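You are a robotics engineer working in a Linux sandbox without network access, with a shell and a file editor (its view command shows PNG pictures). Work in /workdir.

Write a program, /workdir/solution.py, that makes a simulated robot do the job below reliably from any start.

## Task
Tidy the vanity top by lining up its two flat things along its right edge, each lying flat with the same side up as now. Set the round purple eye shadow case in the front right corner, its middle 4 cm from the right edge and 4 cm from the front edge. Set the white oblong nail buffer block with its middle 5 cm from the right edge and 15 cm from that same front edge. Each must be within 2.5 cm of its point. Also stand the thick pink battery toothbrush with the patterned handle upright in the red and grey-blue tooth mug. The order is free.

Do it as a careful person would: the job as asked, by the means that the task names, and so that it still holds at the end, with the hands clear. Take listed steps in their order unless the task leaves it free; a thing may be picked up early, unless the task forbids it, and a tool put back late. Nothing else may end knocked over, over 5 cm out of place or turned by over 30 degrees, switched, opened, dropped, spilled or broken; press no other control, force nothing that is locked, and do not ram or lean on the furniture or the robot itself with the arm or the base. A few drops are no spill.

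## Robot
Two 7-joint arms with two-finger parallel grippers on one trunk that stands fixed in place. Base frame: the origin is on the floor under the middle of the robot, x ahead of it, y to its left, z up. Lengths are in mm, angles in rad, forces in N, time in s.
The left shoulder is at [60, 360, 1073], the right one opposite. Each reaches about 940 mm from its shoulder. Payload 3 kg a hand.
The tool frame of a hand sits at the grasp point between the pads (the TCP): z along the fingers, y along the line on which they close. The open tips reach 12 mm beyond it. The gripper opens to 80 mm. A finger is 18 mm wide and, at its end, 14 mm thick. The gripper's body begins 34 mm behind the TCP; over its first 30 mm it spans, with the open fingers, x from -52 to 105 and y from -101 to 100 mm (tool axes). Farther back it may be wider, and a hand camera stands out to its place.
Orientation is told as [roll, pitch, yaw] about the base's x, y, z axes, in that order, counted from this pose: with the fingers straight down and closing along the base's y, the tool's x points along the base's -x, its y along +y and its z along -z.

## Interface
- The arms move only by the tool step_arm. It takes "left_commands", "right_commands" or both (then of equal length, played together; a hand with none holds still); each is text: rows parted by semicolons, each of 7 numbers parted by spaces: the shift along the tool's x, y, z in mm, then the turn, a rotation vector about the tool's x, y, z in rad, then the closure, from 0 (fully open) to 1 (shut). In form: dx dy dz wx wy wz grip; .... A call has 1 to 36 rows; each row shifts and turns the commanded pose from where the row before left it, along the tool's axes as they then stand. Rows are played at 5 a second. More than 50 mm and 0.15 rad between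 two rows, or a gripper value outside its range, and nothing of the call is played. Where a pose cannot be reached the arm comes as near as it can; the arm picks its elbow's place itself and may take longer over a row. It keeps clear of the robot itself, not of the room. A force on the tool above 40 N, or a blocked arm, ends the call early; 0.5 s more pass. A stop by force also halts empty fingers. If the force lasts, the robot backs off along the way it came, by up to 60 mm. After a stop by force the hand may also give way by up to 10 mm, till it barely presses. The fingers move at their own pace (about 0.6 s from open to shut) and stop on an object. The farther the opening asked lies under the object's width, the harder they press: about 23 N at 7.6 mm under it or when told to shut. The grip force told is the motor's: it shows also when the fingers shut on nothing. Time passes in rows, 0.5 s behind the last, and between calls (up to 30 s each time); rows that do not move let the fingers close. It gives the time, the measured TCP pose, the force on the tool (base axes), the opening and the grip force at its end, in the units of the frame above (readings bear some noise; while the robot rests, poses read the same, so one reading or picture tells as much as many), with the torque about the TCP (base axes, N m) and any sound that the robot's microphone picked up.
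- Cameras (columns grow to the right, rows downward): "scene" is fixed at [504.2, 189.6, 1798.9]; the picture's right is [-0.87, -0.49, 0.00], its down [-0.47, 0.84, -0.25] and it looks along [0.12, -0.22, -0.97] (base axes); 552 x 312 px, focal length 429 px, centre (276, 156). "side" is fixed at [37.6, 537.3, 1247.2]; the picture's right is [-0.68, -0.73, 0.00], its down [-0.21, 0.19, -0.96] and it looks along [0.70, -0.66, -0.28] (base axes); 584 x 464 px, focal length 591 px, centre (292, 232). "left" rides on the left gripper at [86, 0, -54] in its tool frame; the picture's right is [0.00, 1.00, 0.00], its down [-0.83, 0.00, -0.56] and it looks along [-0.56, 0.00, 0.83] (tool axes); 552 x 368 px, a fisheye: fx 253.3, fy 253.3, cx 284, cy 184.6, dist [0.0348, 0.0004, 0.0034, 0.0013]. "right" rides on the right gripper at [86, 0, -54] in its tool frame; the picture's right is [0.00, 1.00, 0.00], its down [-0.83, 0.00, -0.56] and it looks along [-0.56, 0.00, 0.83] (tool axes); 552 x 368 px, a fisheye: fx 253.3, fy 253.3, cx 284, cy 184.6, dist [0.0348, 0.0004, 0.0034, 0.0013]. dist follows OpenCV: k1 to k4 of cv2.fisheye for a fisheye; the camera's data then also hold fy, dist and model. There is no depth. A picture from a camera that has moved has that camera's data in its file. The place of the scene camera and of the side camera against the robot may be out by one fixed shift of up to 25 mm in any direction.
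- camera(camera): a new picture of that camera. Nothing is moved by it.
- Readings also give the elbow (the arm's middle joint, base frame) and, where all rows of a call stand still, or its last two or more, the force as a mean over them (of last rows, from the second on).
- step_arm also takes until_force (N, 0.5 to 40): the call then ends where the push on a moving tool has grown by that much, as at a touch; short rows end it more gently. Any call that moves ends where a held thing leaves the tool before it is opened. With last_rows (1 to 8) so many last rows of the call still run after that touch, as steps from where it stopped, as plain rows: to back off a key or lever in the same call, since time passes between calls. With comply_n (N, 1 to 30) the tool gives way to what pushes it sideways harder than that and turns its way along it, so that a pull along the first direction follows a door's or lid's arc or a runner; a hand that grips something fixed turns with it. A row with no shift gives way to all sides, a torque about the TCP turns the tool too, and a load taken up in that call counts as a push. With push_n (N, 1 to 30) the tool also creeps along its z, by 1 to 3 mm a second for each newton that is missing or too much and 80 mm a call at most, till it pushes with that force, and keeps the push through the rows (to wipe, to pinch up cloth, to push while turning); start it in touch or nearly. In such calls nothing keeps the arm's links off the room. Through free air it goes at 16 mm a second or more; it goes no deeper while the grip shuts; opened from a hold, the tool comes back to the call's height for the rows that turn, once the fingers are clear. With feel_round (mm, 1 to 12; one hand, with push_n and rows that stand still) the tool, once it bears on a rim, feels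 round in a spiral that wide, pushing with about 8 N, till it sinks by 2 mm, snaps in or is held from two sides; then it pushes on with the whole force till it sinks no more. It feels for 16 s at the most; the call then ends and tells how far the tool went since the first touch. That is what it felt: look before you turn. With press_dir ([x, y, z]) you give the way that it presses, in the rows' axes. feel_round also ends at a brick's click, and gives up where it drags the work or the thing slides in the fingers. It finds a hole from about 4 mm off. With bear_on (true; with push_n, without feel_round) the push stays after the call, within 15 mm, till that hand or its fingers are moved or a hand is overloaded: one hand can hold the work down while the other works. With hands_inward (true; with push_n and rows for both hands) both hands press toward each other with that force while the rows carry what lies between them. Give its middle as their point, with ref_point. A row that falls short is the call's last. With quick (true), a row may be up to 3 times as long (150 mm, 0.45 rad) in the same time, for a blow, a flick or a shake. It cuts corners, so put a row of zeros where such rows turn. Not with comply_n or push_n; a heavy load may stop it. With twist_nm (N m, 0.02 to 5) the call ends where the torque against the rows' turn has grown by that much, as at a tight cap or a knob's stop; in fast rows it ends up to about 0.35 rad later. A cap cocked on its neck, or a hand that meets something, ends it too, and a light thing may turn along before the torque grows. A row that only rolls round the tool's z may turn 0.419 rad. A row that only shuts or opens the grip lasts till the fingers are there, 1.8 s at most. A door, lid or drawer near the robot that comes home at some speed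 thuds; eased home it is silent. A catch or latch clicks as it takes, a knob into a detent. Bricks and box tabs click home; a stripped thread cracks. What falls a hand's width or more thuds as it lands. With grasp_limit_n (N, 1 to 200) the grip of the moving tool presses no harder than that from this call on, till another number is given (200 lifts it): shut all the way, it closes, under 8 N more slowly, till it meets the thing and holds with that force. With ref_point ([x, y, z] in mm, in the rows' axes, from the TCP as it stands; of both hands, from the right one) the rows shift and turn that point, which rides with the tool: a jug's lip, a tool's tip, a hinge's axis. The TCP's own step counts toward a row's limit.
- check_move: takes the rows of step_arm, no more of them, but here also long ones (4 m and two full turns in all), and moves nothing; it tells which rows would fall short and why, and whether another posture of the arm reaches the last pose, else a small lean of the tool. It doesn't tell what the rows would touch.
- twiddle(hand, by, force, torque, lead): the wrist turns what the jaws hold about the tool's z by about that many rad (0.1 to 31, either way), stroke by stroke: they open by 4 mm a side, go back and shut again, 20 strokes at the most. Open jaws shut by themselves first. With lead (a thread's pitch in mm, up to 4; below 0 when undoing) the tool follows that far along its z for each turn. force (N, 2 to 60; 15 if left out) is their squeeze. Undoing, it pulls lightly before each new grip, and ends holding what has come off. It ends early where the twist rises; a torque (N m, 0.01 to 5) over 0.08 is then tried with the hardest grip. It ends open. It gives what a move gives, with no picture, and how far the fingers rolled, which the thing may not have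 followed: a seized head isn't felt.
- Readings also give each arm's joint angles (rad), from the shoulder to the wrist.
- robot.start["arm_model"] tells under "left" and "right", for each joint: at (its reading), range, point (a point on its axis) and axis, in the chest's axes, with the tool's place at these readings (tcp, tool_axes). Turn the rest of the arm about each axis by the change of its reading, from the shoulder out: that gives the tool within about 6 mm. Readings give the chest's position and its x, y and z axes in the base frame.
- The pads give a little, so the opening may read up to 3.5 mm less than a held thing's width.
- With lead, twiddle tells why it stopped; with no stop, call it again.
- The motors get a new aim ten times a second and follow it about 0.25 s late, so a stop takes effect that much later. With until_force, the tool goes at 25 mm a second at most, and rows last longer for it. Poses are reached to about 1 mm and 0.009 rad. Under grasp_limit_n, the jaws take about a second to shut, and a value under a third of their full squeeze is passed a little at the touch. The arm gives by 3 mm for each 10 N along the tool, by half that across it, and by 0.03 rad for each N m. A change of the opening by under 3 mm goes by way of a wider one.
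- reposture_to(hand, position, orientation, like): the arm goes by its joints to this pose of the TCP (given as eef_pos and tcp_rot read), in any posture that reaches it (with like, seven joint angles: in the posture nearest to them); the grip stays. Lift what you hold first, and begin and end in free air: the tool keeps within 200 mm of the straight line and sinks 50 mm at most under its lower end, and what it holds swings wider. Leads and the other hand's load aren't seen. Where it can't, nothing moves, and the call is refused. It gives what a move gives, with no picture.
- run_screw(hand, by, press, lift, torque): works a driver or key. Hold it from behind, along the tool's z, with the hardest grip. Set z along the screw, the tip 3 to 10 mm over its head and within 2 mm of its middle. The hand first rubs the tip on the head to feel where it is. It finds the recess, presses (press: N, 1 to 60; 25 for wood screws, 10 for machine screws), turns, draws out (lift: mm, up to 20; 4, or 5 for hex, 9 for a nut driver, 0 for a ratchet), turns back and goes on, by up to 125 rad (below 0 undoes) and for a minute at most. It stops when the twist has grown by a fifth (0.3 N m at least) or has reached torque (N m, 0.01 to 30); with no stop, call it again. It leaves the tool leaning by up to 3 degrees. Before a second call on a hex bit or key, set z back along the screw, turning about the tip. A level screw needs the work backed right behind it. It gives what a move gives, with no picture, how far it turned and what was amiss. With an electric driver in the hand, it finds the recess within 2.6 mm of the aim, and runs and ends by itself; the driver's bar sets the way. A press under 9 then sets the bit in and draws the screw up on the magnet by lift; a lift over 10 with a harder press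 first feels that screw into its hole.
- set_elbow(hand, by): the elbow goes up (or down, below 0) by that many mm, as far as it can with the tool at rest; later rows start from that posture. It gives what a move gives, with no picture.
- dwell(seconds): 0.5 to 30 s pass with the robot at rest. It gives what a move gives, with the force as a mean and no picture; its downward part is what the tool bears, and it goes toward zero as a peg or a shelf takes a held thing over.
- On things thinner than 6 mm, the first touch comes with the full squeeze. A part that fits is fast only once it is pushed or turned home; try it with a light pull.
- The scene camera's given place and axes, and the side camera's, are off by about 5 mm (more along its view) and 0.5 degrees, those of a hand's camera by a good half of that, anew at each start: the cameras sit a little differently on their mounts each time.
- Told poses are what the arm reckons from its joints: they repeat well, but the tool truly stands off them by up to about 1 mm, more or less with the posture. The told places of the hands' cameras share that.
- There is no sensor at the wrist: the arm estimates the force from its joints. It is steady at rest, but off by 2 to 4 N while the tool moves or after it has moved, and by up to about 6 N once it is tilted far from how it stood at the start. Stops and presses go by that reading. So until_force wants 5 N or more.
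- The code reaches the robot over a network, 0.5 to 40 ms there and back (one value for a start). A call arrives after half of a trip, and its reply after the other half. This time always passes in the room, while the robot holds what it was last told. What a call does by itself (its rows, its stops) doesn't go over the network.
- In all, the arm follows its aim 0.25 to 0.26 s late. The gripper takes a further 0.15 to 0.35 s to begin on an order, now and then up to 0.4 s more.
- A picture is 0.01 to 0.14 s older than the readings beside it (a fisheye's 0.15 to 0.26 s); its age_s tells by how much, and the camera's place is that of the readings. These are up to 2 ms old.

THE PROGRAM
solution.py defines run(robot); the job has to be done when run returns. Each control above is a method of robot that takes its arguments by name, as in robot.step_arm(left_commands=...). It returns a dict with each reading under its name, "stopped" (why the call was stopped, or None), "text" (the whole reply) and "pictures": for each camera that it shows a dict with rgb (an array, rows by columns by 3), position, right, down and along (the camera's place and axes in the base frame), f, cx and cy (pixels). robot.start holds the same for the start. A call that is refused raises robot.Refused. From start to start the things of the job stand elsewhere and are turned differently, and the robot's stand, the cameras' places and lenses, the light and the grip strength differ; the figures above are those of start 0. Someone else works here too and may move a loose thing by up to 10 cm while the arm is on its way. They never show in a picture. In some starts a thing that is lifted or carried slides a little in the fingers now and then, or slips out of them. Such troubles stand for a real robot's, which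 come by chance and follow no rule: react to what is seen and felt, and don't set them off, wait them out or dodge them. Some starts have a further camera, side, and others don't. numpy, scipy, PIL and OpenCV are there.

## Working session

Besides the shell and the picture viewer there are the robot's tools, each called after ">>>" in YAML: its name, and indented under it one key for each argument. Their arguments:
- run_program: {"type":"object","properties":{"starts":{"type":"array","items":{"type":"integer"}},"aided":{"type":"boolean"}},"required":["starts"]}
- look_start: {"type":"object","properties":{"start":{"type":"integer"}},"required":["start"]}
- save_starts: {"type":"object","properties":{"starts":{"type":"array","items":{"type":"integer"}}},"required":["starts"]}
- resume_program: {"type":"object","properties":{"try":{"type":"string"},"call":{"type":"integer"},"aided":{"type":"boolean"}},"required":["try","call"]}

Start 0 reads:
t: 0.0
left_eef_pos: [574.3, 332.1, 1202.5]
left_tcp_rot: [-0.002, 0.001, 0.0]
left_contact_force: [0.0, 0.0, 0.0]
left_torque: [0.0, 0.0, 0.0]
left_finger_gap: 80.0
left_grip_force: 0.0
left_joint angles: [0.007, -0.148, 0.044, 1.901, 0.007, 1.393, 0.047]
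left_elbow: [95.1, 356.2, 1398.0]
right_eef_pos: [503.0, -221.9, 1191.7]
right_tcp_rot: [0.0, 0.0, 0.0]
right_contact_force: [0.0, 0.0, 0.0]
right_torque: [0.0, 0.0, 0.0]
right_finger_gap: 80.0
right_grip_force: 0.0
right_joint angles: [0.124, -0.311, 0.155, 2.089, 0.049, 1.36, 0.262]
right_elbow: [39.9, -349.9, 1399.0]
chest position: [0.0, -0.2, 1073.0]
chest axes: [[1.0, -0.0002, 0.0], [0.0002, 1.0, 0.0], [0.0, 0.0, 1.0]]
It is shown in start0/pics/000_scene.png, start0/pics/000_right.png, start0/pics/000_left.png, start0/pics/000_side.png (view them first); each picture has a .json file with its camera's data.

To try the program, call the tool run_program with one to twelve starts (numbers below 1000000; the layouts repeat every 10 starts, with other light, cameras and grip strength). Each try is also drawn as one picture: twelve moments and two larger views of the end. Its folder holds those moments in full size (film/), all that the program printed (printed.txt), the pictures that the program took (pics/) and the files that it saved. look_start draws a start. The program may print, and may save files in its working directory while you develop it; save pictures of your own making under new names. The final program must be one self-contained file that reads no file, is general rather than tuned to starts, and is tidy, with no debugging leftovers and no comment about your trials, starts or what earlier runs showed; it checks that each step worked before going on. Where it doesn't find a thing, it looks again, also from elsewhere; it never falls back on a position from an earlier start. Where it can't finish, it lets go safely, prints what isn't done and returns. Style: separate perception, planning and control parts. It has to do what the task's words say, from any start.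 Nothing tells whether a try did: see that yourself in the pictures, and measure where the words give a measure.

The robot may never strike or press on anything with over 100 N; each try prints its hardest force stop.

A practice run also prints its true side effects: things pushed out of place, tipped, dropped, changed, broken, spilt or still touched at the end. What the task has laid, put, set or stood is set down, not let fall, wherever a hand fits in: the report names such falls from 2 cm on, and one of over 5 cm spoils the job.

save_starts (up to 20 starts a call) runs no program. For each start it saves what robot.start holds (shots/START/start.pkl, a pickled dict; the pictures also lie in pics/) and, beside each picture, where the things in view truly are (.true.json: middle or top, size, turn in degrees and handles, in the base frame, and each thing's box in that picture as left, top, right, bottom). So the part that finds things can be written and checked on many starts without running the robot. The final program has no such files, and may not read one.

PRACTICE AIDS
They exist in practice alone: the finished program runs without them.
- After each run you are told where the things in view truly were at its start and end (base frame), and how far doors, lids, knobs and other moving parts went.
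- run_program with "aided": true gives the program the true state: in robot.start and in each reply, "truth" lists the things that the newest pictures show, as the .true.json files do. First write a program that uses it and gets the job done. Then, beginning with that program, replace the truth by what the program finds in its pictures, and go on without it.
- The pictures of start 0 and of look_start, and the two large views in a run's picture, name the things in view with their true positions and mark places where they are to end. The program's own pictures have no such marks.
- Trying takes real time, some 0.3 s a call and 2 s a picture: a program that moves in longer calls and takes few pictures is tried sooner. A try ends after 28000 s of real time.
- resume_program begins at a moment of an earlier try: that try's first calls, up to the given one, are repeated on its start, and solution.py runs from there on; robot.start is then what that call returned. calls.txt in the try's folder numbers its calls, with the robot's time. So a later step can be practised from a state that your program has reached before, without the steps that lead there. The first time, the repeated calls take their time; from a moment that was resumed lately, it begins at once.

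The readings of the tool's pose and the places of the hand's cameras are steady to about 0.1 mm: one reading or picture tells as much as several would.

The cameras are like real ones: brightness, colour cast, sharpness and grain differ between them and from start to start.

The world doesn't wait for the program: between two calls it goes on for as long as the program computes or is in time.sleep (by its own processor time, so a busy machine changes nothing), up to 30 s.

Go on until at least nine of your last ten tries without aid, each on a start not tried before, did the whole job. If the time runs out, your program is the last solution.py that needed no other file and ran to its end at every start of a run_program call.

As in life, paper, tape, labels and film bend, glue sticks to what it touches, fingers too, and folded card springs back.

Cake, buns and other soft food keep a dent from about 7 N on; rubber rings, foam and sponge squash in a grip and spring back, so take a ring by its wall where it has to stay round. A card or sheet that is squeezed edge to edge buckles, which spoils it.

```bash
cd /workdir; ls -laR . | head -60; cat start0/pics/*.json
```

```text
.:
total 16
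drwxr-xr-x  4 agent agent 4096 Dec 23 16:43 .
drwxr-xr-x 22 root  root  4096 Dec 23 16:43 ..
drwxr-xr-x  2 agent agent 4096 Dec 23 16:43 pics
drwxr-xr-x  3 agent agent 4096 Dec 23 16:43 start0

./pics:
total 8
drwxr-xr-x 2 agent agent 4096 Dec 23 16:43 .
drwxr-xr-x 4 agent agent 4096 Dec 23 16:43 ..

./start0:
total 12
drwxr-xr-x 3 agent agent 4096 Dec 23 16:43 .
drwxr-xr-x 4 agent agent 4096 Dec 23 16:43 ..
drwxr-xr-x 2 agent agent 4096 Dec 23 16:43 pics

./start0/pics:
total 1292
drwxr-xr-x 2 agent agent   4096 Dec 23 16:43 .
drwxr-xr-x 3 agent agent   4096 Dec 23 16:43 ..
-rw-r--r-- 1 agent agent    267 Jan  1  1970 000_left.json
-rw-r--r-- 1 agent agent 292695 Jan  1  1970 000_left.png
-rw-r--r-- 1 agent agent    269 Jan  1  1970 000_right.json
-rw-r--r-- 1 agent agent 296795 Jan  1  1970 000_right.png
-rw-r--r-- 1 agent agent    195 Jan  1  1970 000_scene.json
-rw-r--r-- 1 agent agent 293180 Jan  1  1970 000_scene.png
-rw-r--r-- 1 agent agent    196 Jan  1  1970 000_side.json
-rw-r--r-- 1 agent agent 405732 Jan  1  1970 000_side.png
{"position": [489.3, 332.5, 1257.8], "right": [0.0004, 1.0, -0.0006], "down": [0.8279, -0.0, 0.5609], "along": [0.5609, -0.0007, -0.8279], "f": 253.3, "cx": 284.0, "cy": 184.6, "fy": 253.3, "dist": [0.0348, 0.0004, 0.0034, 0.0013], "model": "fisheye", "age_s": 0.178}{"position": [417.5, -221.7, 1245.6], "right": [0.0001, 1.0, 0.0003], "down": [0.8267, -0.0003, 0.5627], "along": [0.5627, 0.0003, -0.8267], "f": 253.3, "cx": 284.0, "cy": 184.6, "fy": 253.3, "dist": [0.0348, 0.0004, 0.0034, 0.0013], "model": "fisheye", "age_s": 0.193}{"position": [504.2, 189.6, 1798.9], "right": [-0.8714, -0.4905, 0.0], "down": [-0.4747, 0.8432, -0.2523], "along": [0.1237, -0.2198, -0.9677], "f": 428.6, "cx": 276.0, "cy": 156.0, "age_s": 0.1}{"position": [37.6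, 537.3, 1247.2], "right": [-0.6844, -0.7291, 0.0], "down": [-0.2075, 0.1948, -0.9587], "along": [0.6989, -0.6561, -0.2846], "f": 590.9, "cx": 292.0, "cy": 232.0, "age_s": 0.062}
```

View /workdir/start0/pics/000_scene.png

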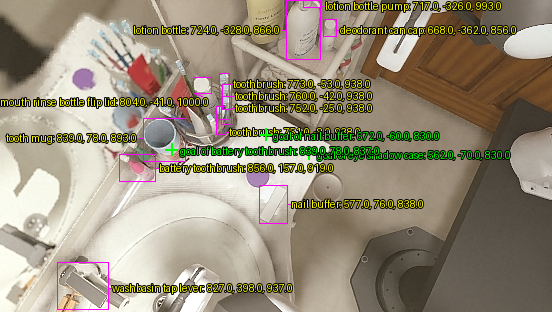

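View /workdir/start0/pics/000_right.png

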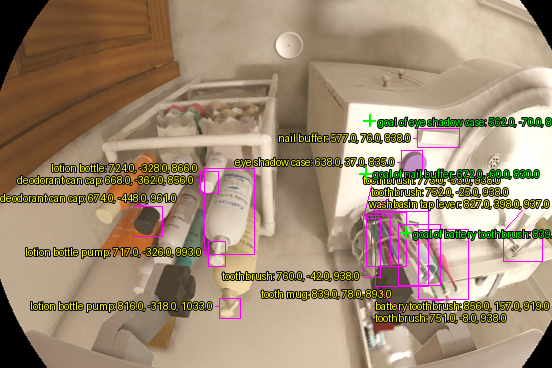

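View /workdir/start0/pics/000_left.png

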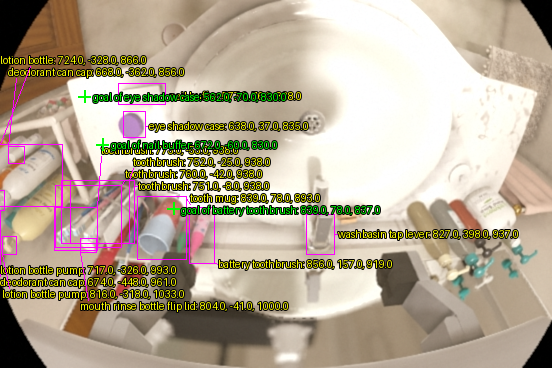

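View /workdir/start0/pics/000_side.png

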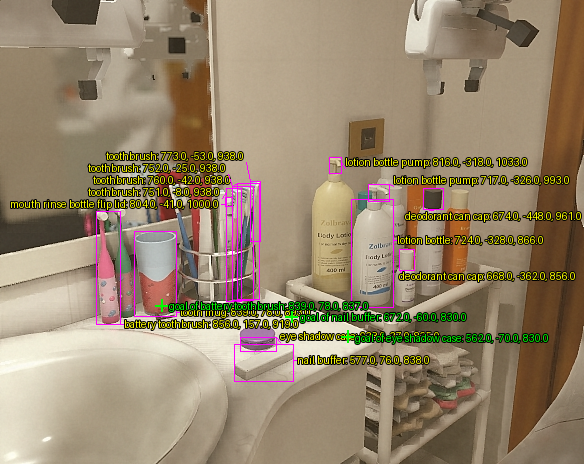

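>>> save_starts:
  starts: [0,1,2,3,4,5,6,7,8,9,10,11,12,13,14,15,16,17,18,19]

```text
shots/0: start.pkl, pics/000_scene.true.json, pics/000_right.true.json, pics/000_left.true.json, pics/000_side.true.json
shots/1: start.pkl, pics/000_scene.true.json, pics/000_right.true.json, pics/000_left.true.json, pics/000_side.true.json
shots/2: start.pkl, pics/000_scene.true.json, pics/000_right.true.json, pics/000_left.true.json, pics/000_side.true.json
shots/3: start.pkl, pics/000_scene.true.json, pics/000_right.true.json, pics/000_left.true.json, pics/000_side.true.json
shots/4: start.pkl, pics/000_scene.true.json, pics/000_right.true.json, pics/000_left.true.json, pics/000_side.true.json
shots/5: start.pkl, pics/000_scene.true.json, pics/000_right.true.json, pics/000_left.true.json, pics/000_side.true.json
shots/6: start.pkl, pics/000_scene.true.json, pics/000_right.true.json, pics/000_left.true.json, pics/000_side.true.json
shots/7: start.pkl, pics/000_scene.true.json, pics/000_right.true.json, pics/000_left.true.json, pics/000_side.true.json
shots/8: start.pkl, pics/000_scene.true.json, pics/000_right.true.json, pics/000_left.true.json, pics/000_side.true.json
shots/9: start.pkl, pics/000_scene.true.json, pics/000_right.true.json, pics/000_left.true.json, pics/000_side.true.json
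shots/10: start.pkl, pics/000_scene.true.json, pics/000_right.true.json, pics/000_left.true.json, pics/000_side.true.json
shots/11: start.pkl, pics/000_scene.true.json, pics/000_right.true.json, pics/000_left.true.json, pics/000_side.true.json
shots/12: start.pkl, pics/000_scene.true.json, pics/000_right.true.json, pics/000_left.true.json, pics/000_side.true.json
shots/13: start.pkl, pics/000_scene.true.json, pics/000_right.true.json, pics/000_left.true.json, pics/000_side.true.json
shots/14: start.pkl, pics/000_scene.true.json, pics/000_right.true.json, pics/000_left.true.json, pics/000_side.true.json
shots/15: start.pkl, pics/000_scene.true.json, pics/000_right.true.json, pics/000_left.true.json, pics/000_side.true.json
shots/16: start.pkl, pics/000_scene.true.json, pics/000_right.true.json, pics/000_left.true.json, pics/000_side.true.json
shots/17: start.pkl, pics/000_scene.true.json, pics/000_right.true.json, pics/000_left.true.json, pics/000_side.true.json
shots/18: start.pkl, pics/000_scene.true.json, pics/000_right.true.json, pics/000_left.true.json, pics/000_side.true.json
shots/19: start.pkl, pics/000_scene.true.json, pics/000_right.true.json, pics/000_left.true.json, pics/000_side.true.json
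```

```bash
cd /workdir; ls -R shots | head -50; nproc; free -g; python3 -c "import cv2, scipy, numpy, sys; print(cv2.__version__, scipy.__version__, numpy.__version__, sys.version)"; pip list 2>/dev/null
```

```text
shots:
0
1
10
11
12
13
14
15
16
17
18
19
2
3
4
5
6
7
8
9

shots/0:
pics
start.pkl

shots/0/pics:
000_left.json
000_left.png
000_left.true.json
000_right.json
000_right.png
000_right.true.json
000_scene.json
000_scene.png
000_scene.true.json
000_side.json
000_side.png
000_side.true.json

shots/1:
pics
start.pkl

shots/1/pics:
000_left.json
000_left.png
000_left.true.json
000_right.json
000_right.png
2
               total        used        free      shared  buff/cache   available
Mem:               3           0           3           0           0           3
Swap:              0           0           0
4.12.0 1.16.1 2.3.5 3.13.15 (main, Aug  5 2026, 12:25:43) [GCC 15.3.0]
```

```bash
cd /workdir; cat shots/0/pics/000_scene.true.json; echo; cat shots/0/pics/000_side.true.json; echo; python3 -c "
import pickle
s=pickle.load(open('shots/0/start.pkl','rb'))
for k,v in s.items():
    if k=='pictures':
        for c,p in v.items(): print(c,{a:(b if a!='rgb' else b.shape) for a,b in p.items()})
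    else: print(k,repr(v))
"
```

```text
{"time_s": 0.0, "things": [{"name": "nail buffer", "centre": [577.0, 76.0, 838.0], "size": [85.0, 26.0, 16.0], "yaw": -90.0, "tilt": 0, "foot_top_z": [830.0, 846.0], "box": [259, 185, 287, 223]}, {"name": "vanity right top", "top": [650.0, 0.0, 830.0], "size": [200.0, 220.0], "yaw": -90.0}, {"name": "eye shadow case", "centre": [638.0, 37.0, 835.0], "size": [52.0, 52.0, 10.0], "yaw": -12.0, "tilt": 0, "foot_top_z": [830.0, 840.0]}, {"name": "battery toothbrush", "centre": [856.0, 157.0, 919.0], "size": [28.0, 28.0, 178.0], "yaw": -90.0, "tilt": 0, "foot_top_z": [830.0, 1008.0], "box": [119, 154, 155, 181]}, {"name": "tooth mug", "centre": [839.0, 78.0, 893.0], "size": [66.0, 63.0, 125.0], "yaw": -90.0, "tilt": 0, "foot_top_z": [830.0, 955.0], "box": [143, 118, 185, 161]}, {"name": "lotion bottle pump", "centre": [717.0, -326.0, 993.0], "handles": [[724.0, -328.0, 999.0]], "moves": "slides", "axis": [0.0, 0.0, -1.0], "now": -0.0, "shut_open": [0.0, 13.0], "box": [303, 0, 321, 7]}, {"name": "deodorant can cap", "centre": [674.0, -448.0, 961.0], "size": [36.0, 35.0, 35.0], "yaw": -80.0, "tilt": 0, "foot_top_z": [944.0, 979.0]}, {"name": "lotion bottle pump", "centre": [816.0, -318.0, 1033.0], "handles": [[822.0, -322.0, 1039.0]], "moves": "slides", "axis": [0.0, 0.0, -1.0], "now": -0.0, "shut_open": [0.0, 13.0]}, {"name": "washbasin tap lever", "centre": [827.0, 398.0, 937.0], "handles": [[762.0, 398.0, 960.0]], "moves": "turns", "axis": [0.0, 1.0, 0.0], "pivot": [854.0, 398.0, 922.0], "now": -0.0, "shut_open": [0.0, 28.0], "box": [57, 262, 108, 309]}, {"name": "deodorant can cap", "centre": [668.0, -362.0, 856.0], "size": [26.0, 26.0, 35.0], "yaw": -90.0, "tilt": 0, "foot_top_z": [839.0, 874.0], "box": [323, 19, 336, 36]}, {"name":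 "toothbrush", "centre": [760.0, -42.0, 938.0], "size": [200.0, 10.0, 17.0], "yaw": -141.0, "tilt": 80, "foot_top_z": [838.0, 1038.0], "box": [222, 84, 231, 109]}, {"name": "mouth rinse bottle flip lid", "centre": [804.0, -41.0, 1000.0], "handles": [[788.0, -42.0, 1000.0]], "moves": "turns", "axis": [-0.01, 1.0, 0.0], "pivot": [821.0, -41.0, 996.0], "now": -0.0, "shut_open": [0.0, 150.0], "box": [193, 77, 211, 93]}, {"name": "toothbrush", "centre": [752.0, -25.0, 938.0], "size": [200.0, 10.0, 17.0], "yaw": -165.0, "tilt": 79, "foot_top_z": [838.0, 1038.0], "box": [221, 96, 231, 124]}, {"name": "toothbrush", "centre": [773.0, -53.0, 938.0], "size": [200.0, 10.0, 17.0], "yaw": -122.0, "tilt": 79, "foot_top_z": [838.0, 1038.0], "box": [219, 73, 229, 119]}, {"name": "toothbrush", "centre": [751.0, -8.0, 938.0], "size": [200.0, 10.0, 17.0], "yaw": 175.0, "tilt": 79, "foot_top_z": [838.0, 1038.0], "box": [216, 106, 225, 134]}, {"name": "lotion bottle", "centre": [724.0, -328.0, 866.0], "size": [76.0, 65.0, 204.0], "yaw": -105.0, "tilt": 0, "foot_top_z": [764.0, 968.0], "box": [286, 0, 320, 59]}]}
{"time_s": 0.0, "things": [{"name": "nail buffer", "centre": [577.0, 76.0, 838.0], "size": [85.0, 26.0, 16.0], "yaw": -90.0, "tilt": 0, "foot_top_z": [830.0, 846.0], "box": [234, 344, 293, 381]}, {"name": "vanity right top", "top": [650.0, 0.0, 830.0], "size": [200.0, 220.0], "yaw": -90.0}, {"name": "eye shadow case", "centre": [638.0, 37.0, 835.0], "size": [52.0, 52.0, 10.0], "yaw": -12.0, "tilt": 0, "foot_top_z": [830.0, 840.0], "box": [240, 337, 276, 351]}, {"name": "battery toothbrush", "centre": [856.0, 157.0, 919.0], "size": [28.0, 28.0, 178.0], "yaw": -90.0, "tilt": 0, "foot_top_z": [830.0, 1008.0], "box": [96, 211, 120, 324]}, {"name": "tooth mug", "centre": [839.0, 78.0, 893.0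], "size": [66.0, 63.0, 125.0], "yaw": -90.0, "tilt": 0, "foot_top_z": [830.0, 955.0], "box": [134, 231, 176, 316]}, {"name": "lotion bottle pump", "centre": [717.0, -326.0, 993.0], "handles": [[724.0, -328.0, 999.0]], "moves": "slides", "axis": [0.0, 0.0, -1.0], "now": -0.0, "shut_open": [0.0, 13.0], "box": [368, 184, 389, 201]}, {"name": "deodorant can cap", "centre": [674.0, -448.0, 961.0], "size": [36.0, 35.0, 35.0], "yaw": -80.0, "tilt": 0, "foot_top_z": [944.0, 979.0], "box": [423, 188, 443, 209]}, {"name": "lotion bottle pump", "centre": [816.0, -318.0, 1033.0], "handles": [[822.0, -322.0, 1039.0]], "moves": "slides", "axis": [0.0, 0.0, -1.0], "now": -0.0, "shut_open": [0.0, 13.0], "box": [329, 157, 341, 173]}, {"name": "washbasin tap lever", "centre": [827.0, 398.0, 937.0], "handles": [[762.0, 398.0, 960.0]], "moves": "turns", "axis": [0.0, 1.0, 0.0], "pivot": [854.0, 398.0, 922.0], "now": -0.0, "shut_open": [0.0, 28.0]}, {"name": "deodorant can cap", "centre": [668.0, -362.0, 856.0], "size": [26.0, 26.0, 35.0], "yaw": -90.0, "tilt": 0, "foot_top_z": [839.0, 874.0], "box": [399, 249, 414, 270]}, {"name": "toothbrush", "centre": [760.0, -42.0, 938.0], "size": [200.0, 10.0, 17.0], "yaw": -141.0, "tilt": 80, "foot_top_z": [838.0, 1038.0], "box": [237, 183, 259, 299]}, {"name": "mouth rinse bottle flip lid", "centre": [804.0, -41.0, 1000.0], "handles": [[788.0, -42.0, 1000.0]], "moves": "turns", "axis": [-0.01, 1.0, 0.0], "pivot": [821.0, -41.0, 996.0], "now": -0.0, "shut_open": [0.0, 150.0], "box": [225, 197, 232, 206]}, {"name": "toothbrush", "centre": [752.0, -25.0, 938.0], "size": [200.0, 10.0, 17.0], "yaw": -165.0, "tilt": 79, "foot_top_z": [838.0, 1038.0], "box": [232, 186, 253, 300]}, {"name": "toothbrush", "centre": [773.0, -53.0, 938.0], "size": [200.0, 10.0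, 17.0], "yaw": -122.0, "tilt": 79, "foot_top_z": [838.0, 1038.0], "box": [250, 181, 260, 241]}, {"name": "toothbrush", "centre": [751.0, -8.0, 938.0], "size": [200.0, 10.0, 17.0], "yaw": 175.0, "tilt": 79, "foot_top_z": [838.0, 1038.0], "box": [226, 188, 241, 301]}, {"name": "lotion bottle", "centre": [724.0, -328.0, 866.0], "size": [76.0, 65.0, 204.0], "yaw": -105.0, "tilt": 0, "foot_top_z": [764.0, 968.0], "box": [351, 199, 393, 307]}]}
stopped None
text 't: 0.0\nleft_eef_pos: [574.3, 332.1, 1202.5]\nleft_tcp_rot: [-0.002, 0.001, 0.0]\nleft_contact_force: [0.0, 0.0, 0.0]\nleft_torque: [0.0, 0.0, 0.0]\nleft_finger_gap: 80.0\nleft_grip_force: 0.0\nleft_joint angles: [0.007, -0.148, 0.044, 1.901, 0.007, 1.393, 0.047]\nleft_elbow: [95.1, 356.2, 1398.0]\nright_eef_pos: [503.0, -221.9, 1191.7]\nright_tcp_rot: [0.0, 0.0, 0.0]\nright_contact_force: [0.0, 0.0, 0.0]\nright_torque: [0.0, 0.0, 0.0]\nright_finger_gap: 80.0\nright_grip_force: 0.0\nright_joint angles: [0.124, -0.311, 0.155, 2.089, 0.049, 1.36, 0.262]\nright_elbow: [39.9, -349.9, 1399.0]\nchest position: [0.0, -0.2, 1073.0]\nchest axes: [[1.0, -0.0002, 0.0], [0.0002, 1.0, 0.0], [0.0, 0.0, 1.0]]'
t 0.0
left_eef_pos [574.3, 332.1, 1202.5]
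left_tcp_rot [-0.002, 0.001, 0.0]
left_contact_force [0.0, 0.0, 0.0]
left_torque [0.0, 0.0, 0.0]
left_finger_gap 80.0
left_grip_force 0.0
left_joint angles [0.007, -0.148, 0.044, 1.901, 0.007, 1.393, 0.047]
left_elbow [95.1, 356.2, 1398.0]
right_eef_pos [503.0, -221.9, 1191.7]
right_tcp_rot [0.0, 0.0, 0.0]
right_contact_force [0.0, 0.0, 0.0]
right_torque [0.0, 0.0, 0.0]
right_finger_gap 80.0
right_grip_force 0.0
right_joint angles [0.124, -0.311, 0.155, 2.089, 0.049, 1.36, 0.262]
right_elbow [39.9, -349.9, 1399.0]
chest position [0.0, -0.2, 1073.0]
chest axes [[1.0, -0.0002, 0.0], [0.0002, 1.0, 0.0], [0.0, 0.0, 1.0]]
scene {'position': array([ 504.2,  189.6, 1798.9]), 'right': array([-0.8714, -0.4905,  0.    ]), 'down': array([-0.4747,  0.8432, -0.2523]), 'along': array([ 0.1237, -0.2198, -0.9677]), 'f': 428.6, 'cx': 276.0, 'cy': 156.0, 'age_s': 0.1, 'rgb': (312, 552, 3)}
right {'position': array([ 417.5, -221.7, 1245.6]), 'right': array([1.e-04, 1.e+00, 3.e-04]), 'down': array([ 8.267e-01, -3.000e-04,  5.627e-01]), 'along': array([ 5.627e-01,  3.000e-04, -8.267e-01]), 'f': 253.3, 'cx': 284.0, 'cy': 184.6, 'fy': 253.3, 'dist': array([0.0348, 0.0004, 0.0034, 0.0013]), 'model': 'fisheye', 'age_s': 0.193, 'rgb': (368, 552, 3)}
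left {'position': array([ 489.3,  332.5, 1257.8]), 'right': array([ 4.e-04,  1.e+00, -6.e-04]), 'down': array([ 0.8279, -0.    ,  0.5609]), 'along': array([ 5.609e-01, -7.000e-04, -8.279e-01]), 'f': 253.3, 'cx': 284.0, 'cy': 184.6, 'fy': 253.3, 'dist': array([0.0348, 0.0004, 0.0034, 0.0013]), 'model': 'fisheye', 'age_s': 0.178, 'rgb': (368, 552, 3)}
side {'position': array([  37.6,  537.3, 1247.2]), 'right': array([-0.6844, -0.7291,  0.    ]), 'down': array([-0.2075,  0.1948, -0.9587]), 'along': array([ 0.6989, -0.6561, -0.2846]), 'f': 590.9, 'cx': 292.0, 'cy': 232.0, 'age_s': 0.062, 'rgb': (464, 584, 3)}
arm_model {'left': {'at': [0.00646, -0.14835, 0.04346, 1.89997, 0.00785, 1.3919, 0.04782], 'range': [[-2.86234, 2.86234], [-1.72788, 1.72788], [-2.86234, 2.86234], [0.10472, 3.03687], [-2.86234, 2.86234], [-0.57596, 3.12414], [-3.64774, 2.07694]], 'point': [[60.0, 360.0, 0.0], [60.0, 360.0, 0.0], [13.3, 360.3, 312.5], [94.8, 356.2, 324.7], [486.9, 336.7, 336.7], [486.9, 336.7, 336.7], [574.6, 332.3, 229.5]], 'axis': [[0.0, 0.0, -1.0], [0.0065, 1.0, 0.0], [0.1478, -0.001, -0.989], [0.0495, 0.9988, 0.0064], [-0.9825, 0.0475, 0.1801], [0.048, 0.9988, -0.0013], [0.0023, 0.0012, 1.0]], 'slides': [False, False, False, False, False, False, False], 'tcp': [574.3, 332.2, 129.5], 'tool_axes': [[-1.0, 0.0002, 0.0023], [0.0002, 1.0, -0.0012], [-0.0023, -0.0012, -1.0]]}, 'right': {'at': [0.12374, -0.31032, 0.15481, 2.08951, 0.04817, 1.35944, 0.26128], 'range': [[-2.86234, 2.86234], [-1.72788, 1.72788], [-2.86234, 2.86234], [0.10472, 3.03687], [-2.86234, 2.86234], [-0.57596, 3.12414], [-3.64774, 2.07694]], 'point': [[60.0, -360.0, 0.0], [60.0, -360.0, 0.0], [-35.8, -371.9, 300.9], [39.7, -349.7, 325.8], [418.1, -244.5, 325.7], [418.1, -244.5, 325.7], [503.1, -221.7, 218.7]], 'axis':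 [[0.0, 0.0, 1.0], [-0.1235, 0.9923, 0.0], [-0.303, -0.0377, 0.9522], [-0.2677, 0.9624, -0.0471], [0.9445, 0.2525, -0.2101], [-0.2582, 0.9661, 0.0], [-0.0003, -0.0001, -1.0]], 'slides': [False, False, False, False, False, False, False], 'tcp': [503.0, -221.7, 118.7], 'tool_axes': [[-1.0, 0.0001, 0.0003], [0.0001, 1.0, -0.0001], [-0.0003, -0.0001, -1.0]]}}
```

```bash
cd /workdir; mkdir -p dev; cat > dev/mont.py <<'E'
import cv2,numpy as np,sys
def mont(files,cols,out,scale=1.0,labels=None):
    ims=[cv2.imread(f) if isinstance(f,str) else f for f in files]
    ims=[cv2.resize(i,None,fx=scale,fy=scale,interpolation=cv2.INTER_CUBIC) for i in ims]
    h=max(i.shape[0] for i in ims);w=max(i.shape[1] for i in ims)
    rows=(len(ims)+cols-1)//cols
    M=np.zeros((rows*h,cols*w,3),np.uint8)
    for k,i in enumerate(ims):
        r,c=divmod(k,cols)
        M[r*h:r*h+i.shape[0],c*w:c*w+i.shape[1]]=i
        if labels: cv2.putText(M,str(labels[k]),(c*w+4,r*h+16),0,0.55,(0,0,255),2)
    cv2.imwrite(out,M)
E
python3 -c "
import sys;sys.path.insert(0,'dev')
from mont import *
for c in ['scene','side','right','left']:
    mont([f'shots/{i}/pics/000_{c}.png' for i in range(10)],3,f'dev/m_{c}.png',labels=list(range(10)))
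"
```

```text
(no output)
```

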